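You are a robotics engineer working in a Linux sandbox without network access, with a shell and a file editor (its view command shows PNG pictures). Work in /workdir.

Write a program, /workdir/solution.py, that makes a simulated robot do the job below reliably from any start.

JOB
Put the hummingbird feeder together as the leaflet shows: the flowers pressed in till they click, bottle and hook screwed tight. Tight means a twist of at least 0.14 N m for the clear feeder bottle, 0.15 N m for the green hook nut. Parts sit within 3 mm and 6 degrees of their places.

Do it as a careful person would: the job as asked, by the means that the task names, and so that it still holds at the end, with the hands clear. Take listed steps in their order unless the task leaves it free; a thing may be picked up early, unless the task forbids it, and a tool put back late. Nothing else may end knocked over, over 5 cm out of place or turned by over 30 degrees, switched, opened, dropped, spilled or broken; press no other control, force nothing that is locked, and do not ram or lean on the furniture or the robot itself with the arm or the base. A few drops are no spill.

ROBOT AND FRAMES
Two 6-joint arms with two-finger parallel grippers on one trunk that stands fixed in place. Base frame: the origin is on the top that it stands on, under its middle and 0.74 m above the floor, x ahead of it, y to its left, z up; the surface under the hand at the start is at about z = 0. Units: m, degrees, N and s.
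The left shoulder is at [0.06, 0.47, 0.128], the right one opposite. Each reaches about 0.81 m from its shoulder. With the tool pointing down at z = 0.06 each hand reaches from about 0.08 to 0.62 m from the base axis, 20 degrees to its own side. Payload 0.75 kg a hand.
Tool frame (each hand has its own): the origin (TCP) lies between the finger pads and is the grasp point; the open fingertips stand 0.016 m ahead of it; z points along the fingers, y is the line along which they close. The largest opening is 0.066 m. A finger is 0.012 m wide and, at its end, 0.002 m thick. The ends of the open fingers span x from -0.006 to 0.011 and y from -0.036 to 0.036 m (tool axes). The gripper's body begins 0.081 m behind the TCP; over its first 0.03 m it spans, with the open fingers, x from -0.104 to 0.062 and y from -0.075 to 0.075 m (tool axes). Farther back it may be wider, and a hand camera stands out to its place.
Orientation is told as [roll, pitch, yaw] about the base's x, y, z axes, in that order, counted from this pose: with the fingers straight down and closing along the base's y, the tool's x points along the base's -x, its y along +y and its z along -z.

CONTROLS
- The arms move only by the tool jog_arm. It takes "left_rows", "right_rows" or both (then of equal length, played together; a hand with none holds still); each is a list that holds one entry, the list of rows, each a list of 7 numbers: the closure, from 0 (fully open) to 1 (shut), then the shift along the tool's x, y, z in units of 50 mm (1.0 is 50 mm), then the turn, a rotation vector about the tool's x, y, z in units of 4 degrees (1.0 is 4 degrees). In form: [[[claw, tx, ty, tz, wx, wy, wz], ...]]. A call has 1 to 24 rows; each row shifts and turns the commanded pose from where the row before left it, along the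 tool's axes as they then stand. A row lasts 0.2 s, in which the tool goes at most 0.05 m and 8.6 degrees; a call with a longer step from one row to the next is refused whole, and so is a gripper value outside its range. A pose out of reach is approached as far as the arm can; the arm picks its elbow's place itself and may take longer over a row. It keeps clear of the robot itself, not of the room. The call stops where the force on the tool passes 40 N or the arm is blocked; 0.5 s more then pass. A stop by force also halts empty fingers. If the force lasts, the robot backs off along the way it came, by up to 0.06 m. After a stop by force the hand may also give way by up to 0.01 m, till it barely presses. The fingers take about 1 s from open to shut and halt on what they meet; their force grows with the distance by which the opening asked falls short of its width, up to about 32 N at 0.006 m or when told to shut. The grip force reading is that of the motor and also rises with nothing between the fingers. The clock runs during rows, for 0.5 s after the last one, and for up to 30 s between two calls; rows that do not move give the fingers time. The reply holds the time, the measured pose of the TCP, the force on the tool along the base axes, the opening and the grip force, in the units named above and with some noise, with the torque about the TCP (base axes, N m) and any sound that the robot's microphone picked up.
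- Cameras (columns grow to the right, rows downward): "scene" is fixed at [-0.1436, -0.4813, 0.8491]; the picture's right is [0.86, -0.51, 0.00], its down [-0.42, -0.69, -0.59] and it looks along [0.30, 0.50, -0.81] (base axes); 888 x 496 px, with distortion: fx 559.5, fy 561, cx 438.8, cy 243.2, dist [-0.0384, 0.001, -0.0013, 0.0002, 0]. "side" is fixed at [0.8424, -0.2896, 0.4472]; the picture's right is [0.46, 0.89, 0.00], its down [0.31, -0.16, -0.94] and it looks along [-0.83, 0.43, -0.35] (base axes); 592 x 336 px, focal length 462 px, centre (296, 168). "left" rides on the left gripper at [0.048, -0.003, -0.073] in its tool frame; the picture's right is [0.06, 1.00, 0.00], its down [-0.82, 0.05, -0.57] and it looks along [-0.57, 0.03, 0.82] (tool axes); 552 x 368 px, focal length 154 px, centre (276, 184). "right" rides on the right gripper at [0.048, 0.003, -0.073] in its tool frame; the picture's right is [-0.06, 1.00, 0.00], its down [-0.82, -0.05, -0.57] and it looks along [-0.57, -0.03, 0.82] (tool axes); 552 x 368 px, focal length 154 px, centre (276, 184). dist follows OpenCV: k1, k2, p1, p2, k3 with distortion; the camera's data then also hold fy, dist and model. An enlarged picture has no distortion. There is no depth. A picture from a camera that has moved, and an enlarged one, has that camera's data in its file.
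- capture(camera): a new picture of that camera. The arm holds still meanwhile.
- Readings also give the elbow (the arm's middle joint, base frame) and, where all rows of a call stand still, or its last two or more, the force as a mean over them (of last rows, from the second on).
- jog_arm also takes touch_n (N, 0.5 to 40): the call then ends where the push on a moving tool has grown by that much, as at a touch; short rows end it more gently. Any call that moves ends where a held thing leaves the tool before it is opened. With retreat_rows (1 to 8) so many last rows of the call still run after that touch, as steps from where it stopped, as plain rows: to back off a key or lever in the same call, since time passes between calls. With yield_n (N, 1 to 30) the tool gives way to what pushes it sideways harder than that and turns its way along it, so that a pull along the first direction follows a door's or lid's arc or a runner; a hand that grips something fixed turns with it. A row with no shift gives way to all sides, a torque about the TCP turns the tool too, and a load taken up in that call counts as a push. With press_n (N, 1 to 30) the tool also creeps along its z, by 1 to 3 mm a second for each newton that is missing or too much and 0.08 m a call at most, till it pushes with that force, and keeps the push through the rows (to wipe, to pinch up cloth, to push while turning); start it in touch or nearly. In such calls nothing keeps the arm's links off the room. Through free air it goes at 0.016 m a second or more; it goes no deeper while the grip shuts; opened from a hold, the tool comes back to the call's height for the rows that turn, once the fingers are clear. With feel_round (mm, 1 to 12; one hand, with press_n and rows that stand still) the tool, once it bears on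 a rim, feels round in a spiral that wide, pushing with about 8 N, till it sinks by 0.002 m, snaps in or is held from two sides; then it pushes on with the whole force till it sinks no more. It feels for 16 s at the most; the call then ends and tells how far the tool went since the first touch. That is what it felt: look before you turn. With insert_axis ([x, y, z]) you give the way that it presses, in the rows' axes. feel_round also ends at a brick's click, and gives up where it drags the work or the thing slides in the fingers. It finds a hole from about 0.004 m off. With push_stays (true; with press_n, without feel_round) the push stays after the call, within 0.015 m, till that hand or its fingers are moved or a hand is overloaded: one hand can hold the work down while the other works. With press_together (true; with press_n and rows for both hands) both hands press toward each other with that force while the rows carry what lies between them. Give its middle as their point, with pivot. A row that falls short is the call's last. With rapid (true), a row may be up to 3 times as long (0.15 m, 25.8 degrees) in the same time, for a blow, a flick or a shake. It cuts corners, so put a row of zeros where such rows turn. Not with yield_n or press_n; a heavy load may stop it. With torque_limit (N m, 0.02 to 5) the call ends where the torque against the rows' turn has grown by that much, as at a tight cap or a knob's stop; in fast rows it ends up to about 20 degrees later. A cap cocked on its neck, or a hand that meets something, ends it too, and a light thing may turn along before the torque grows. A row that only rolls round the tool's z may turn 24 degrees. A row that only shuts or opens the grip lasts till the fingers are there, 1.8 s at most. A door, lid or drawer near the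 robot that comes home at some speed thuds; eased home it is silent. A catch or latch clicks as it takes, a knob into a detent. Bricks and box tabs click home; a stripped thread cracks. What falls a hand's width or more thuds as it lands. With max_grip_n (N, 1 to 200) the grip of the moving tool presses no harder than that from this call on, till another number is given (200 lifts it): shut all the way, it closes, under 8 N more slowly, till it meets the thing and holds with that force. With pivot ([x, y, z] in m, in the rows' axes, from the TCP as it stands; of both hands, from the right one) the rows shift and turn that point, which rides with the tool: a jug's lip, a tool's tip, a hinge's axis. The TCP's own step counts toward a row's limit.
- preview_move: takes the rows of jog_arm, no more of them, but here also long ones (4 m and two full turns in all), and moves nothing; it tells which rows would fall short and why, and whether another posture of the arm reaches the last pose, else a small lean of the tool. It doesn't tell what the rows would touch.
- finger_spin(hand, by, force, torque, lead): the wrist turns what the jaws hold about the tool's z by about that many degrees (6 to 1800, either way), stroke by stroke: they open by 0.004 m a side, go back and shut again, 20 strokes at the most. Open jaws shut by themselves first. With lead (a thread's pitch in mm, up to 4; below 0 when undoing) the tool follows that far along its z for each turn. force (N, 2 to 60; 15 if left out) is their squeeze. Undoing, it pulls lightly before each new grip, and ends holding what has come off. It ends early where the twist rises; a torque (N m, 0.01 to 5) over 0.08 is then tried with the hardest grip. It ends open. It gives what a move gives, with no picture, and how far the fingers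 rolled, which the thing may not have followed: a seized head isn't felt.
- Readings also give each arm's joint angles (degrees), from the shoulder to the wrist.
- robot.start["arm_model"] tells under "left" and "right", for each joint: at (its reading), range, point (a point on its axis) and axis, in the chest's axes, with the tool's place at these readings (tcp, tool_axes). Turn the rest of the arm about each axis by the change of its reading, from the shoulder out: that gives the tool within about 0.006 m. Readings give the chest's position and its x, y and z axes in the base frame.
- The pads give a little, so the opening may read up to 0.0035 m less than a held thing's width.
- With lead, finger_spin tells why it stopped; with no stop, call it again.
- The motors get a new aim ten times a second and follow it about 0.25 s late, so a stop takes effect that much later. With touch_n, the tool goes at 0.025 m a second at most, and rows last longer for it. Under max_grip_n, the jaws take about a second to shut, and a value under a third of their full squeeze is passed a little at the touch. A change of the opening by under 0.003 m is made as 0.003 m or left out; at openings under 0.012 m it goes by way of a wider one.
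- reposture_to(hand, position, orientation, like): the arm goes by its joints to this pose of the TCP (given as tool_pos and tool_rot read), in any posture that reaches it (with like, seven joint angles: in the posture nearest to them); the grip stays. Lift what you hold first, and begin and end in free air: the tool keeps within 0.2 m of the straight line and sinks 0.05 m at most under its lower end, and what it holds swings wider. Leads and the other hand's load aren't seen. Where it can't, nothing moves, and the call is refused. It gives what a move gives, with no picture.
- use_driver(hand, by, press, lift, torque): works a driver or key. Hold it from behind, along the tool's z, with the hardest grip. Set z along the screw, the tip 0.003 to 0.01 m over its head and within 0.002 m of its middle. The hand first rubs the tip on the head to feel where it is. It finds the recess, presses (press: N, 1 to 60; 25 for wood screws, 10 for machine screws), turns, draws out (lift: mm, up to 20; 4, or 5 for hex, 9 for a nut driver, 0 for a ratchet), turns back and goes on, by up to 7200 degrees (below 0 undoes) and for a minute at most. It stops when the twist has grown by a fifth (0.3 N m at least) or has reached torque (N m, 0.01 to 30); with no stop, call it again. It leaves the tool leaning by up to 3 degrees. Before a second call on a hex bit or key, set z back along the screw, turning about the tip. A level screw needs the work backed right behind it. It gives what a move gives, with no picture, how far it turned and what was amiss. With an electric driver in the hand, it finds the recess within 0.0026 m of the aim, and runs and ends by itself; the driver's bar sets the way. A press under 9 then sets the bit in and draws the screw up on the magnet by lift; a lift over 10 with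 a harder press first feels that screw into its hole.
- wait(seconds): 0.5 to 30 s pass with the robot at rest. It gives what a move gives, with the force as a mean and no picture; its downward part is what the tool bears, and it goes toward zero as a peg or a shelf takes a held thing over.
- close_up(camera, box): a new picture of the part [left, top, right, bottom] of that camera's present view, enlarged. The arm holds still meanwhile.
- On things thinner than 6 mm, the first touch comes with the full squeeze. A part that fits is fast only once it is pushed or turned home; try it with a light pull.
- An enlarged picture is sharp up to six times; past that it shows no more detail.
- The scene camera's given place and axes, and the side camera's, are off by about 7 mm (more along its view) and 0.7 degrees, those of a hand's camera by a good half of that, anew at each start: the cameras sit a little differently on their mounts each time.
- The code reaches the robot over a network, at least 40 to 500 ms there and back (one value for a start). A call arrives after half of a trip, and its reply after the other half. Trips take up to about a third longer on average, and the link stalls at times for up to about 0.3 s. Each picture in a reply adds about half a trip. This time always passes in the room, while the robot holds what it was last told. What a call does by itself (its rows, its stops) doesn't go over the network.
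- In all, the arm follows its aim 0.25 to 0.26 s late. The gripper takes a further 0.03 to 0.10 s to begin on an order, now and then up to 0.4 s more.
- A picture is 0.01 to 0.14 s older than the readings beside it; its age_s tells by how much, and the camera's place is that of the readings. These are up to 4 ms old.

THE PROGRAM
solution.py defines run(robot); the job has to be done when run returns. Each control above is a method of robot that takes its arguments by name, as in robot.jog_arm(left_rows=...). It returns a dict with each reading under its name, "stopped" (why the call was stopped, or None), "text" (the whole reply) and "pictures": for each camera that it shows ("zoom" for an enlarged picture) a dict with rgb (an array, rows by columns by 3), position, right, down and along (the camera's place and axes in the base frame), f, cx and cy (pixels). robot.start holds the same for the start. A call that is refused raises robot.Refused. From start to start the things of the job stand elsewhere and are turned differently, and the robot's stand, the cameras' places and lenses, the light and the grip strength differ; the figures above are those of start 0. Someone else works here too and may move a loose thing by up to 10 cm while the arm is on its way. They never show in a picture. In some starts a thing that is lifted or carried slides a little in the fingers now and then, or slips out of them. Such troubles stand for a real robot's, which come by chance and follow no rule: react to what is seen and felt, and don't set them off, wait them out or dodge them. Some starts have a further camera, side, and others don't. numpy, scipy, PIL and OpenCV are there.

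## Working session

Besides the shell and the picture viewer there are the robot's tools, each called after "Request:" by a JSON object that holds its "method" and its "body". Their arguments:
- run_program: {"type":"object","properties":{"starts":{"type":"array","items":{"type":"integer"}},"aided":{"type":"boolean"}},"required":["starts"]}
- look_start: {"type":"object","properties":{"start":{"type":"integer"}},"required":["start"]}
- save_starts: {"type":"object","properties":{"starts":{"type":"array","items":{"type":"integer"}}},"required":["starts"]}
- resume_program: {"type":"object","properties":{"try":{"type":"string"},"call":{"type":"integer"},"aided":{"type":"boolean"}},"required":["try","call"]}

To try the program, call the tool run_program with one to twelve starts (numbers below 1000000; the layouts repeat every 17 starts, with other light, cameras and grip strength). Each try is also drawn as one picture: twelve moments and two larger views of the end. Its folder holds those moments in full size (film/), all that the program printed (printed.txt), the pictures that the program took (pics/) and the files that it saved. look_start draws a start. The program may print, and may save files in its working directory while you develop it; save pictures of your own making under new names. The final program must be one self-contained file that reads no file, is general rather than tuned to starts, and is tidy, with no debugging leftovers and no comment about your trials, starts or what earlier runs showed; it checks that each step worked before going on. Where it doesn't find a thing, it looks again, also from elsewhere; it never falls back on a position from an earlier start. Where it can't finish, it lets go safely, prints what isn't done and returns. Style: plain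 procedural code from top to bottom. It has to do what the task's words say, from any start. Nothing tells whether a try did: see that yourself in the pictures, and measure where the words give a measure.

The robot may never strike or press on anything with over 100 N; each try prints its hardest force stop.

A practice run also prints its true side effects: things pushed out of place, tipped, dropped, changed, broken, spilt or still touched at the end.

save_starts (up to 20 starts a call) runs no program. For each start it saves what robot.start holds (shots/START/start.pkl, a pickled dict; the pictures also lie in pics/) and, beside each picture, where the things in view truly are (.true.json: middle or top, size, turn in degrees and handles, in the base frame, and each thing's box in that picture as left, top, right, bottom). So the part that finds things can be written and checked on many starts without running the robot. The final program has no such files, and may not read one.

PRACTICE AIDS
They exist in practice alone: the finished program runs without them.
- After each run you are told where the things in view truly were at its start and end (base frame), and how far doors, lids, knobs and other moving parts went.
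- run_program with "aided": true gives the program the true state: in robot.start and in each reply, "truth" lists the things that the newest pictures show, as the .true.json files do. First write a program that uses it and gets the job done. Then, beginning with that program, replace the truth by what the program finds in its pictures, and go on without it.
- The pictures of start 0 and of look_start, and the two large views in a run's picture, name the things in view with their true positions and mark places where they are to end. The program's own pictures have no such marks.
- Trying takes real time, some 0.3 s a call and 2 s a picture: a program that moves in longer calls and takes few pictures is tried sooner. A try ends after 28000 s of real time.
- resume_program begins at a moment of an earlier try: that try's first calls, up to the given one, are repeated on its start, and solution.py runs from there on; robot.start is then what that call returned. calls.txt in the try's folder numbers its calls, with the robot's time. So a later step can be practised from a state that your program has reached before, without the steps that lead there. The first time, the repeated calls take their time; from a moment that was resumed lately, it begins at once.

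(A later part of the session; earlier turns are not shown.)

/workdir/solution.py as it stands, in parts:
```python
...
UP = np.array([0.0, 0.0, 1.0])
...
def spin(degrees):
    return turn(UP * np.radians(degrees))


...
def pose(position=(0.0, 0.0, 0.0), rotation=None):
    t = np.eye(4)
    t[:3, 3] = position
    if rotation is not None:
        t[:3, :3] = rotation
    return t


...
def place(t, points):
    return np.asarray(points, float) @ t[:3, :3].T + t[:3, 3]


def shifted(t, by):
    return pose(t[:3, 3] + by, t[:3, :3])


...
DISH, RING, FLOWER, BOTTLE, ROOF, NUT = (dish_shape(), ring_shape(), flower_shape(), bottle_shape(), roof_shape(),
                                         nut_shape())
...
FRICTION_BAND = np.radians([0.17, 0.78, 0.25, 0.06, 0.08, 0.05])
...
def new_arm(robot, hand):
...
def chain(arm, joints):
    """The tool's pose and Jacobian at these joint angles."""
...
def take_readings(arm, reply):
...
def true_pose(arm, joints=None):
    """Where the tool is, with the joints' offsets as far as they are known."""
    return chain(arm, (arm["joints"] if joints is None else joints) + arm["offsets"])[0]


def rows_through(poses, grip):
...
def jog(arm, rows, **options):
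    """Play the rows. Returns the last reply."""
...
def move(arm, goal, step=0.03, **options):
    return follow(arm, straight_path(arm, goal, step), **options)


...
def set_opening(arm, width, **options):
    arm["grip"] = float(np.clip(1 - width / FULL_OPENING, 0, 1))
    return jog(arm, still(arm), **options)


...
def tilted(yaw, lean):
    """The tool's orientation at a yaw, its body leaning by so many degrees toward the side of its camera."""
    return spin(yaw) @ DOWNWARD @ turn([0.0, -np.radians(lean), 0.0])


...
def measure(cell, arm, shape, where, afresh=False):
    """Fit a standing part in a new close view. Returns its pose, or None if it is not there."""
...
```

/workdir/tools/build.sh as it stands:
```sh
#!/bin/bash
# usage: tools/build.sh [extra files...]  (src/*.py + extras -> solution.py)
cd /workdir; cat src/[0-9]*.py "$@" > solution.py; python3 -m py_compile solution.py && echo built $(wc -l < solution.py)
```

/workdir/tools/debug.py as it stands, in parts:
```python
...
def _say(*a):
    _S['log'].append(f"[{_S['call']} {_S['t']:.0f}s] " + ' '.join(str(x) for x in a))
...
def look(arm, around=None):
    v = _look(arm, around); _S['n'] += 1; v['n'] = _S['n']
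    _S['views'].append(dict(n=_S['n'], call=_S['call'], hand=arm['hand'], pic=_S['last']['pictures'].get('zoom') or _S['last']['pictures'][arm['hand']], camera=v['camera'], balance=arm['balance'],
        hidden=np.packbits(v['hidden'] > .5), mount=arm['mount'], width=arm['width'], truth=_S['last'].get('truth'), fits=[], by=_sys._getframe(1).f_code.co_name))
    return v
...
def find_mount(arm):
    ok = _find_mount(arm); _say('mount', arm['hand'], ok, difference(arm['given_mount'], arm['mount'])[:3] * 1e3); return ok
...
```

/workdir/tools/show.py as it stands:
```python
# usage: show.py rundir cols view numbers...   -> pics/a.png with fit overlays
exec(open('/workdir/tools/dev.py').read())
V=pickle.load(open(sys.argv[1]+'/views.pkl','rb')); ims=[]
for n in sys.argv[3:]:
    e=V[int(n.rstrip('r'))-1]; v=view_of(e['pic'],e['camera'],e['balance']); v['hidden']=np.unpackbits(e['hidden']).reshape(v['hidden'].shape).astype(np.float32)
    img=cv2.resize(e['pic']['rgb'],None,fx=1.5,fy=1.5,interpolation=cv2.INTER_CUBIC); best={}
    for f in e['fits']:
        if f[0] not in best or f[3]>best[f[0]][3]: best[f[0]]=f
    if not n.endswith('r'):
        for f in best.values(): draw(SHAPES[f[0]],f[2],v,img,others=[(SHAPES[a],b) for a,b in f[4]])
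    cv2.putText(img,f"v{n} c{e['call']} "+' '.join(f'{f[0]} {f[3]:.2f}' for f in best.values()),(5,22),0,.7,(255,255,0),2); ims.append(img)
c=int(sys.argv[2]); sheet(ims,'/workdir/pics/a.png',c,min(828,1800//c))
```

View /workdir/runs/008_start0/film.png

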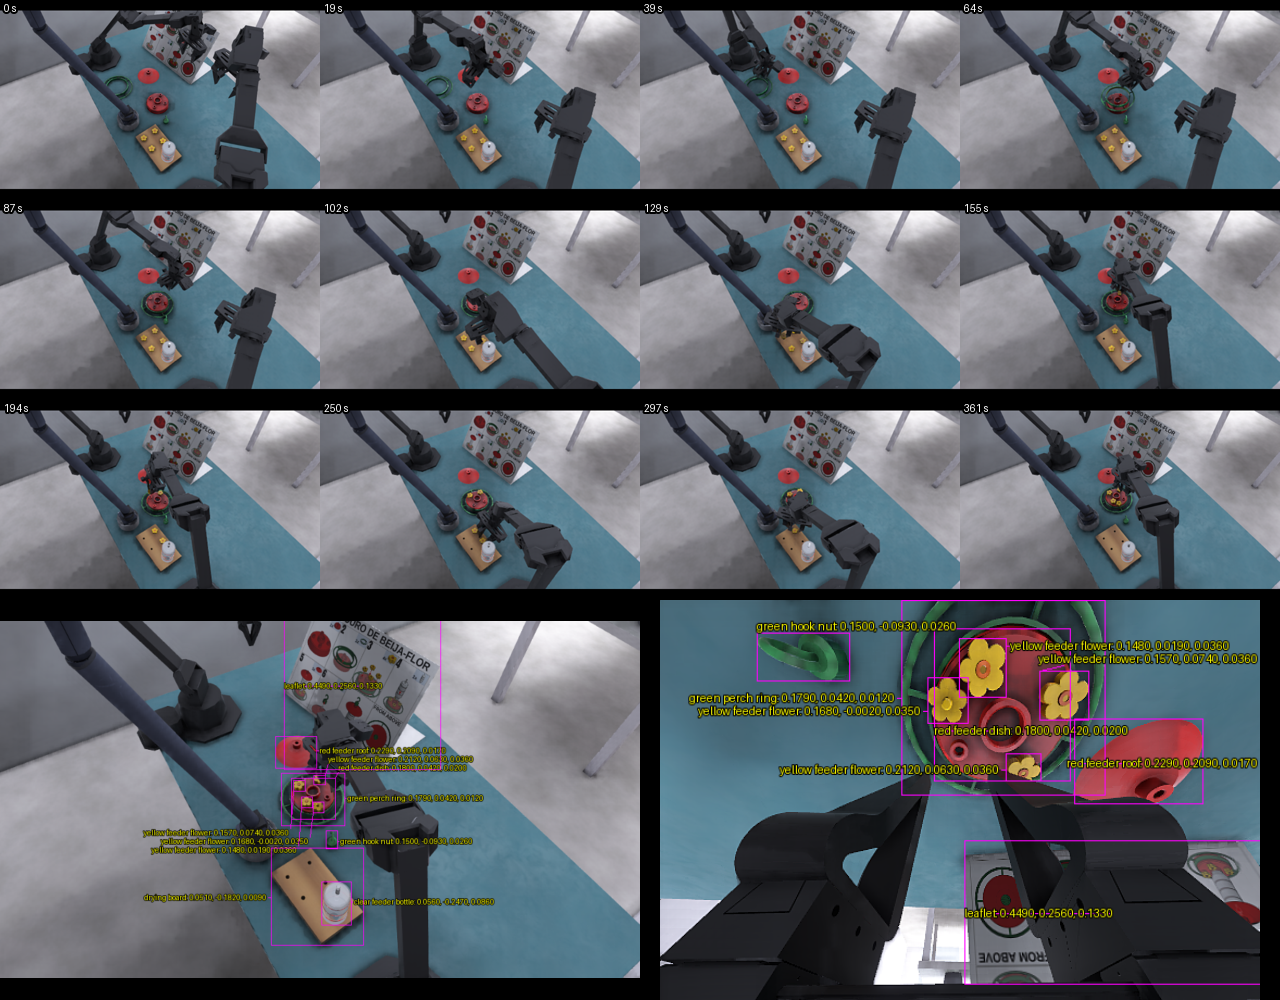

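```bash
cd /workdir && tail -n +95 runs/008_start0/log.txt | grep -E "CALL|OFF|== put|fit dish" | cut -c1-420 | sed 's/offsets.*//; s/the commanded pose is now the measured one//' | grep -B2 -A2 CALL; grep "feel_round" runs/008_start0/log.txt | head -1 | cut -c300-; python3 tools/show.py runs/008_start0 3 17 26 32 34 73 74
```

```text
[130 210s] v45 fit dish 0.93 moved [ 0.  -0.1 -0.1] [ 0.   0.1 -0. ] at [158.1  26.2  -0.1] tilt 0.0
[130 210s]    OFF [-0.1  0.1 11.7] rel tilt 0.5 
[131 212s]   CALL jog_arm {'press_n': 4} stopped: None F [0.9, 3.3, 3.2] M [-0.12, 0.04, 0.0] w 0.0252 | 
[132 212s] v46 fit dish 0.91 moved [0.1 0.2 0.1] [-0. -0. -0.] at [158.2  26.4   0. ] tilt 0.1
[132 212s]    OFF [ 0.4  2.5 10.5] rel tilt 0.2 
[133 222s]   CALL jog_arm {'press_n': 25, 'feel_round': 3} stopped: stopped in row 5 (right hand): it sank and bears again, or is held from two sides;  F [0.6, 2.3, 6.4] M [-0.22, 0.09, 0.04] w 0.0252 | the right tool went since the first touch: [0.0013, 0.002, -0.0087] / heard: snap / stopped in row 5 (right hand): it sank and bears again, or is held from two sides; the comm
[134 222s] v47 fit dish 0.34 moved [-0.   3.5  1.5] [ 0.6 -0.3 -1.4] at [158.1  30.    1.5] tilt 0.6
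[134 222s] v47 fit dish 0.57 moved [-1.5  1.1  0.2] [0.3 0.6 2.5] at [161.2  29.5  -0.6] tilt 0.7
--
[168 274s] v58 fit dish 0.91 moved [0.1 0.4 0.4] [ 0.  -0.1 -0. ] at [159.9  29.8   0.3] tilt 0.2
[168 274s]    OFF [ 0.2 -0.3 12.4] rel tilt 0.4 
[169 276s]   CALL jog_arm {'press_n': 4} stopped: None F [1.7, 2.7, -0.8] M [-0.06, 0.01, 0.02] w 0.0252 | 
[170 276s] v59 fit dish 0.92 moved [ 0.3 -0.5 -0.1] [ 0. -0. -0.] at [160.   29.2   0.1] tilt 0.2
[170 276s]    OFF [ 0.9  1.9 10.9] rel tilt 0.8 
[171 281s]   CALL jog_arm {'press_n': 25, 'feel_round': 3} stopped: stopped in row 5 (right hand): it sank and bears again, or is held from two sides;  F [0.7, 2.8, 5.2] M [-0.26, 0.11, 0.04] w 0.0252 | the right tool went since the first touch: [0.0015, 0.0031, -0.0085] / heard: snap / stopped in row 5 (right hand): it sank and bears again, or is held from two sides; the com
[172 281s] v60 fit dish 0.34 moved [0.6 2.5 2.2] [-0.  -0.2 -0.8] at [160.5  31.5   2.3] tilt 0.3
[172 281s] v60 fit dish 0.83 moved [-0.4 -0.9  0.5] [ 0.6 -0.8  2.4] at [162.8  36.2   0.1] tilt 0.9
--
[209 336s] v72 fit dish 0.85 moved [ 0.  -0.1  0.1] [-0.   0.1 -0.9] at [161.1  34.6   0.1] tilt 0.4
[209 336s]    OFF [ 0.1 -0.2 11.2] rel tilt 0.7 
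[210 338s]   CALL jog_arm {'press_n': 4} stopped: None F [-0.2, -2.1, 7.9] M [-0.17, 0.08, 0.0] w 0.0252 | 
[211 338s] v73 fit dish 0.84 moved [0.6 1.9 0.1] [ 0.1 -0.   3.1] at [162.1  37.    0.3] tilt 0.3
[211 338s]    OFF [-1.  -1.2 11. ] rel tilt 0.6 
[212 356s]   CALL jog_arm {'press_n': 25, 'feel_round': 3} stopped: None F [-1.7, -6.6, 9.2] M [-0.05, -0.02, 0.04] w 0.0252 | the right tool went since the first touch: [-0.0006, 0.0024, -0.0001]
[213 356s] v74 fit dish 0.36 moved [0.6 2.9 0.4] [-0.6  0.1  7.7] at [163.   40.2   0.6] tilt 0.8
[213 356s] v74 fit dish 0.80 moved [ 0.1  0.1 -0. ] [-0.2  0.2 -4.2] at [164.5  44.   -0.1] tilt 0.3
23, -0.0009] / heard: snap / stopped in row 5 (right hand): it sank and bears again, or is held from two sides; the commanded pose is now the measured one
```

View /workdir/pics/a.png

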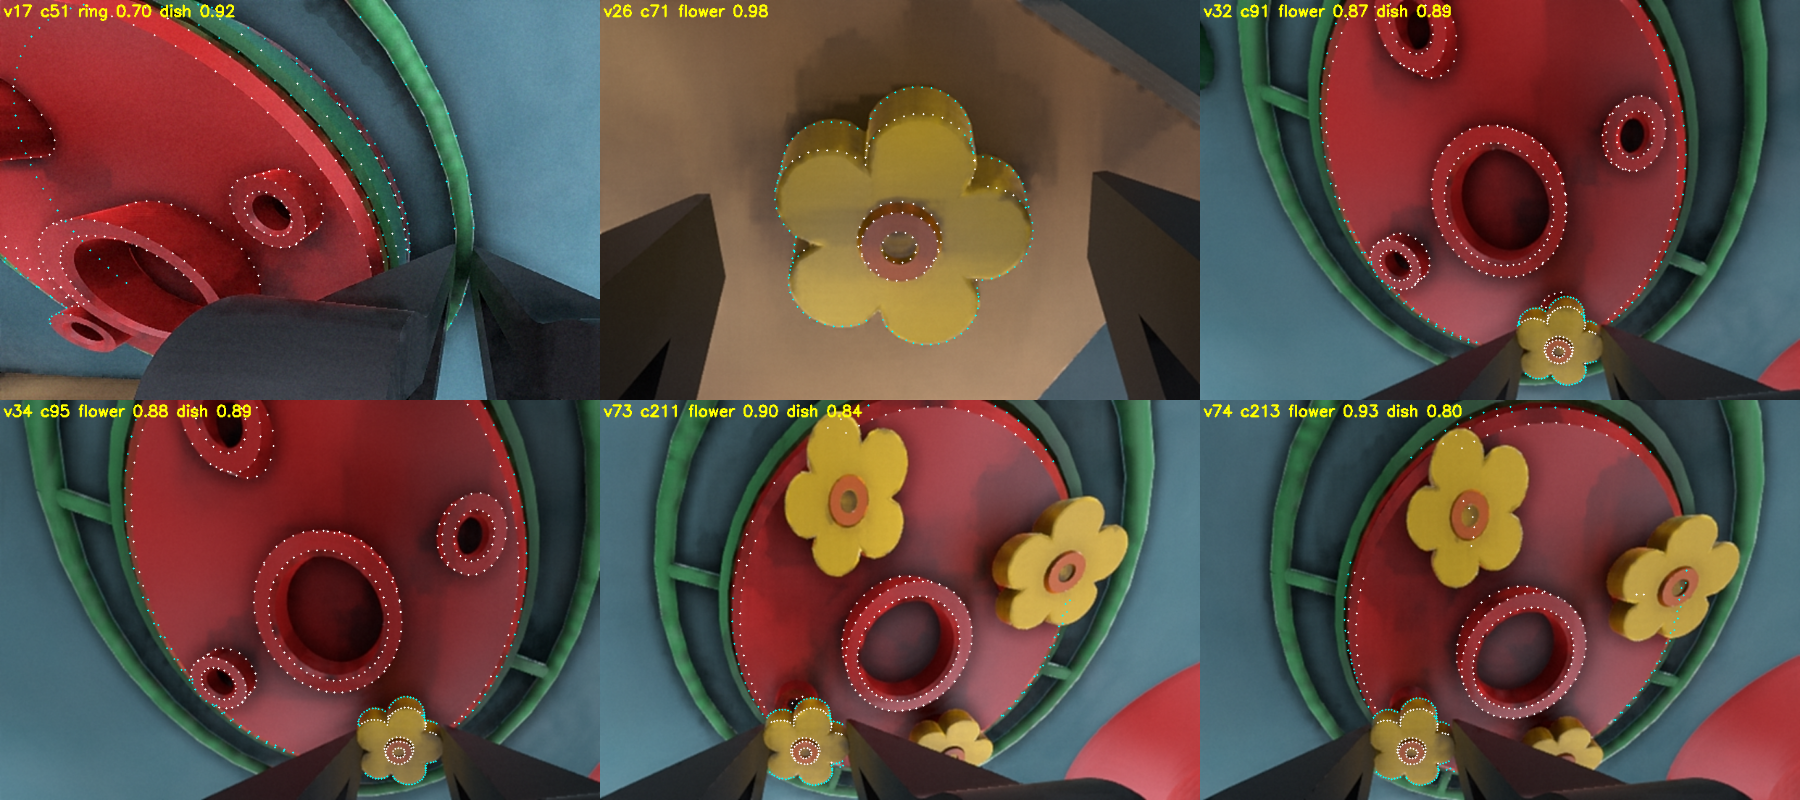

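```bash
cd /workdir
cat > /tmp/x2.py <<'E'

def run(robot):
    cell={"robot": robot, "arms": {}, "at": {}, "fitted": [], "floor": 0.1}
    st=_pk.loads(bytes.fromhex(START)); robot.start={**st,**{k:v for k,v in robot.start.items() if k!='pictures'}}
    a=new_arm(robot,'right'); cell['arms']['right']=a
    set_opening(a,0.066); move(a,shifted(true_pose(a),UP*.05)); find_mount(a); a['offsets']=np.radians([0,-.3,-.8,3.6,2,0])
    d=measure(cell,a,DISH,pose((.165,.044,0),spin(0)),afresh=True)
    for yaw,lean in ((0,0),(90,0),(-60,0),(60,25),(0,-20),(30,40)):
        move(a,pose(d[:3,3]+UP*.05,tilted(yaw,lean))@pose((0,0,-.045))); d=measure(cell,a,DISH,d,afresh=False) if d is not None else d
        look(a,place(pose((.133,.021,.035)),np.array([[.02,.02,0],[-.02,-.02,0],[.02,-.02,0],[-.02,.02,0]])))
    move(a,pose((.17,.04,.10),tilted(0,0))); 
    def show(tag,q0,t0): _say(tag,np.round(np.degrees(a['joints']-q0),2).tolist(),(true_pose(a)[:3,3]-t0)*1e3)
    for rep in range(3):
        move(a,shifted(true_pose(a),[.003*(1-rep),.002,-.012]),step=.012,rest=0); q0=a['joints'].copy(); t0=true_pose(a)[:3,3]
        for k in range(8): take_readings(a,robot.wait(seconds=.5)); show('wait',q0,t0)
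        for k in range(4):
            q0=a['joints'].copy(); t0=true_pose(a)[:3,3]; c=q0+a['play']; e=c.copy(); e[1]+=np.radians(.25); a['play'][1]=FRICTION_BAND[1]
            jog(a,rows_through([chain(a,c)[0],chain(a,e)[0]],a['grip'])); show('shoulder',q0,t0)
E
python3 - <<'E'
import pickle
st=pickle.load(open('/workdir/shots/0/start.pkl','rb'))
small={k:v for k,v in st.items() if k!='truth'}
small['pictures']={h:dict(st['pictures'][h]) for h in ('right',)}
import numpy as np
print(list(small), list(small['pictures']['right']))
E
tail -3 runs/008_start0/calls.txt
```

```text
['stopped', 'text', 'clock', 'left_tool_pos', 'left_tool_rot', 'left_ft_force', 'left_moment', 'left_width', 'left_grasp_force', 'left_joint angles', 'left_elbow', 'right_tool_pos', 'right_tool_rot', 'right_ft_force', 'right_moment', 'right_width', 'right_grasp_force', 'right_joint angles', 'right_elbow', 'chest position', 'chest axes', 'pictures', 'arm_model'] ['position', 'right', 'down', 'along', 'f', 'cx', 'cy', 'age_s', 'rgb']
213 356.6 s close_up
214 358.4 s jog_arm
215 360.8 s jog_arm
```

```bash
cd /workdir && ls -la . src tools runs && wc -l src/*.py
```

```text
.:
total 96
drwxr-xr-x  9 agent agent  4096 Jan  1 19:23 .
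drwxr-xr-x 22 root  root   4096 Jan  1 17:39 ..
drwxr-xr-x  2 agent agent  4096 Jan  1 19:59 __pycache__
drwxr-xr-x  3 agent agent  4096 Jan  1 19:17 pics
drwxr-xr-x 12 agent agent  4096 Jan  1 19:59 runs
drwxr-xr-x 19 agent agent  4096 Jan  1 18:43 shots
-rw-r--r--  1 agent agent 56967 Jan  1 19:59 solution.py
drwxr-xr-x  2 agent agent  4096 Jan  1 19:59 src
drwxr-xr-x  3 agent agent  4096 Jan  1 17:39 start0
drwxr-xr-x  2 agent agent  4096 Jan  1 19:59 tools

runs:
total 48
drwxr-xr-x 12 agent agent 4096 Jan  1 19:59 .
drwxr-xr-x  9 agent agent 4096 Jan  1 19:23 ..
drwxr-xr-x  4 agent agent 4096 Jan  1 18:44 002_start1
drwxr-xr-x  4 agent agent 4096 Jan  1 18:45 003_start1
drwxr-xr-x  4 agent agent 4096 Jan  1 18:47 004_start1
drwxr-xr-x  4 agent agent 4096 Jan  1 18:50 005_start0
drwxr-xr-x  4 agent agent 4096 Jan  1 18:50 005_start7
drwxr-xr-x  4 agent agent 4096 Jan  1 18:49 005_start9
drwxr-xr-x  4 agent agent 4096 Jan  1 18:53 006_start0
drwxr-xr-x  4 agent agent 4096 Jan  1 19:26 007_start14
drwxr-xr-x  4 agent agent 4096 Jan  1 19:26 007_start2
drwxr-xr-x  4 agent agent 4096 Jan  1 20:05 008_start0

src:
total 76
drwxr-xr-x 2 agent agent  4096 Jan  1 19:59 .
drwxr-xr-x 9 agent agent  4096 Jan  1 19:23 ..
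-rw-r--r-- 1 agent agent  1870 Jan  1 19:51 00_head.py
-rw-r--r-- 1 agent agent  5326 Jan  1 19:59 10_models.py
-rw-r--r-- 1 agent agent 12956 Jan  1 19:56 20_vision.py
-rw-r--r-- 1 agent agent  7851 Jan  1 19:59 30_motion.py
-rw-r--r-- 1 agent agent  5596 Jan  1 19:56 40_eye.py
-rw-r--r-- 1 agent agent  6710 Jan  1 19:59 50_plan.py
-rw-r--r-- 1 agent agent  9435 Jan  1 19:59 60_find.py
-rw-r--r-- 1 agent agent  3195 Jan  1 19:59 70_steps.py

tools:
total 72
drwxr-xr-x 2 agent agent 4096 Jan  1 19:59 .
drwxr-xr-x 9 agent agent 4096 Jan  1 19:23 ..
-rw-r--r-- 1 agent agent  920 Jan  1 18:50 an1.py
-rw-r--r-- 1 agent agent  945 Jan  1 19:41 an2.py
-rwxr-xr-x 1 agent agent  211 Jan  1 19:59 build.sh
-rw-r--r-- 1 agent agent 3440 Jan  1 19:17 calib.py
-rw-r--r-- 1 agent agent 4028 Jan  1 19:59 debug.py
-rw-r--r-- 1 agent agent 1608 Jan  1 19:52 dev.py
-rw-r--r-- 1 agent agent  415 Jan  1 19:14 dump.py
-rw-r--r-- 1 agent agent 2211 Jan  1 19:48 fingers.py
-rw-r--r-- 1 agent agent 1802 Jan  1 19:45 handeye.py
-rw-r--r-- 1 agent agent 1603 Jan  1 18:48 kin.py
-rw-r--r-- 1 agent agent 5102 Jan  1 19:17 models0.py
-rw-r--r-- 1 agent agent  797 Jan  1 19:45 mounts.pkl
-rw-r--r-- 1 agent agent  644 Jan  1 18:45 sheet.py
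-rw-r--r-- 1 agent agent  889 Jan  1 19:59 show.py
-rw-r--r-- 1 agent agent 2128 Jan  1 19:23 x1.py
   89 src/00_head.py
   92 src/10_models.py
  237 src/20_vision.py
  169 src/30_motion.py
  104 src/40_eye.py
  124 src/50_plan.py
  191 src/60_find.py
   66 src/70_steps.py
 1072 total
```

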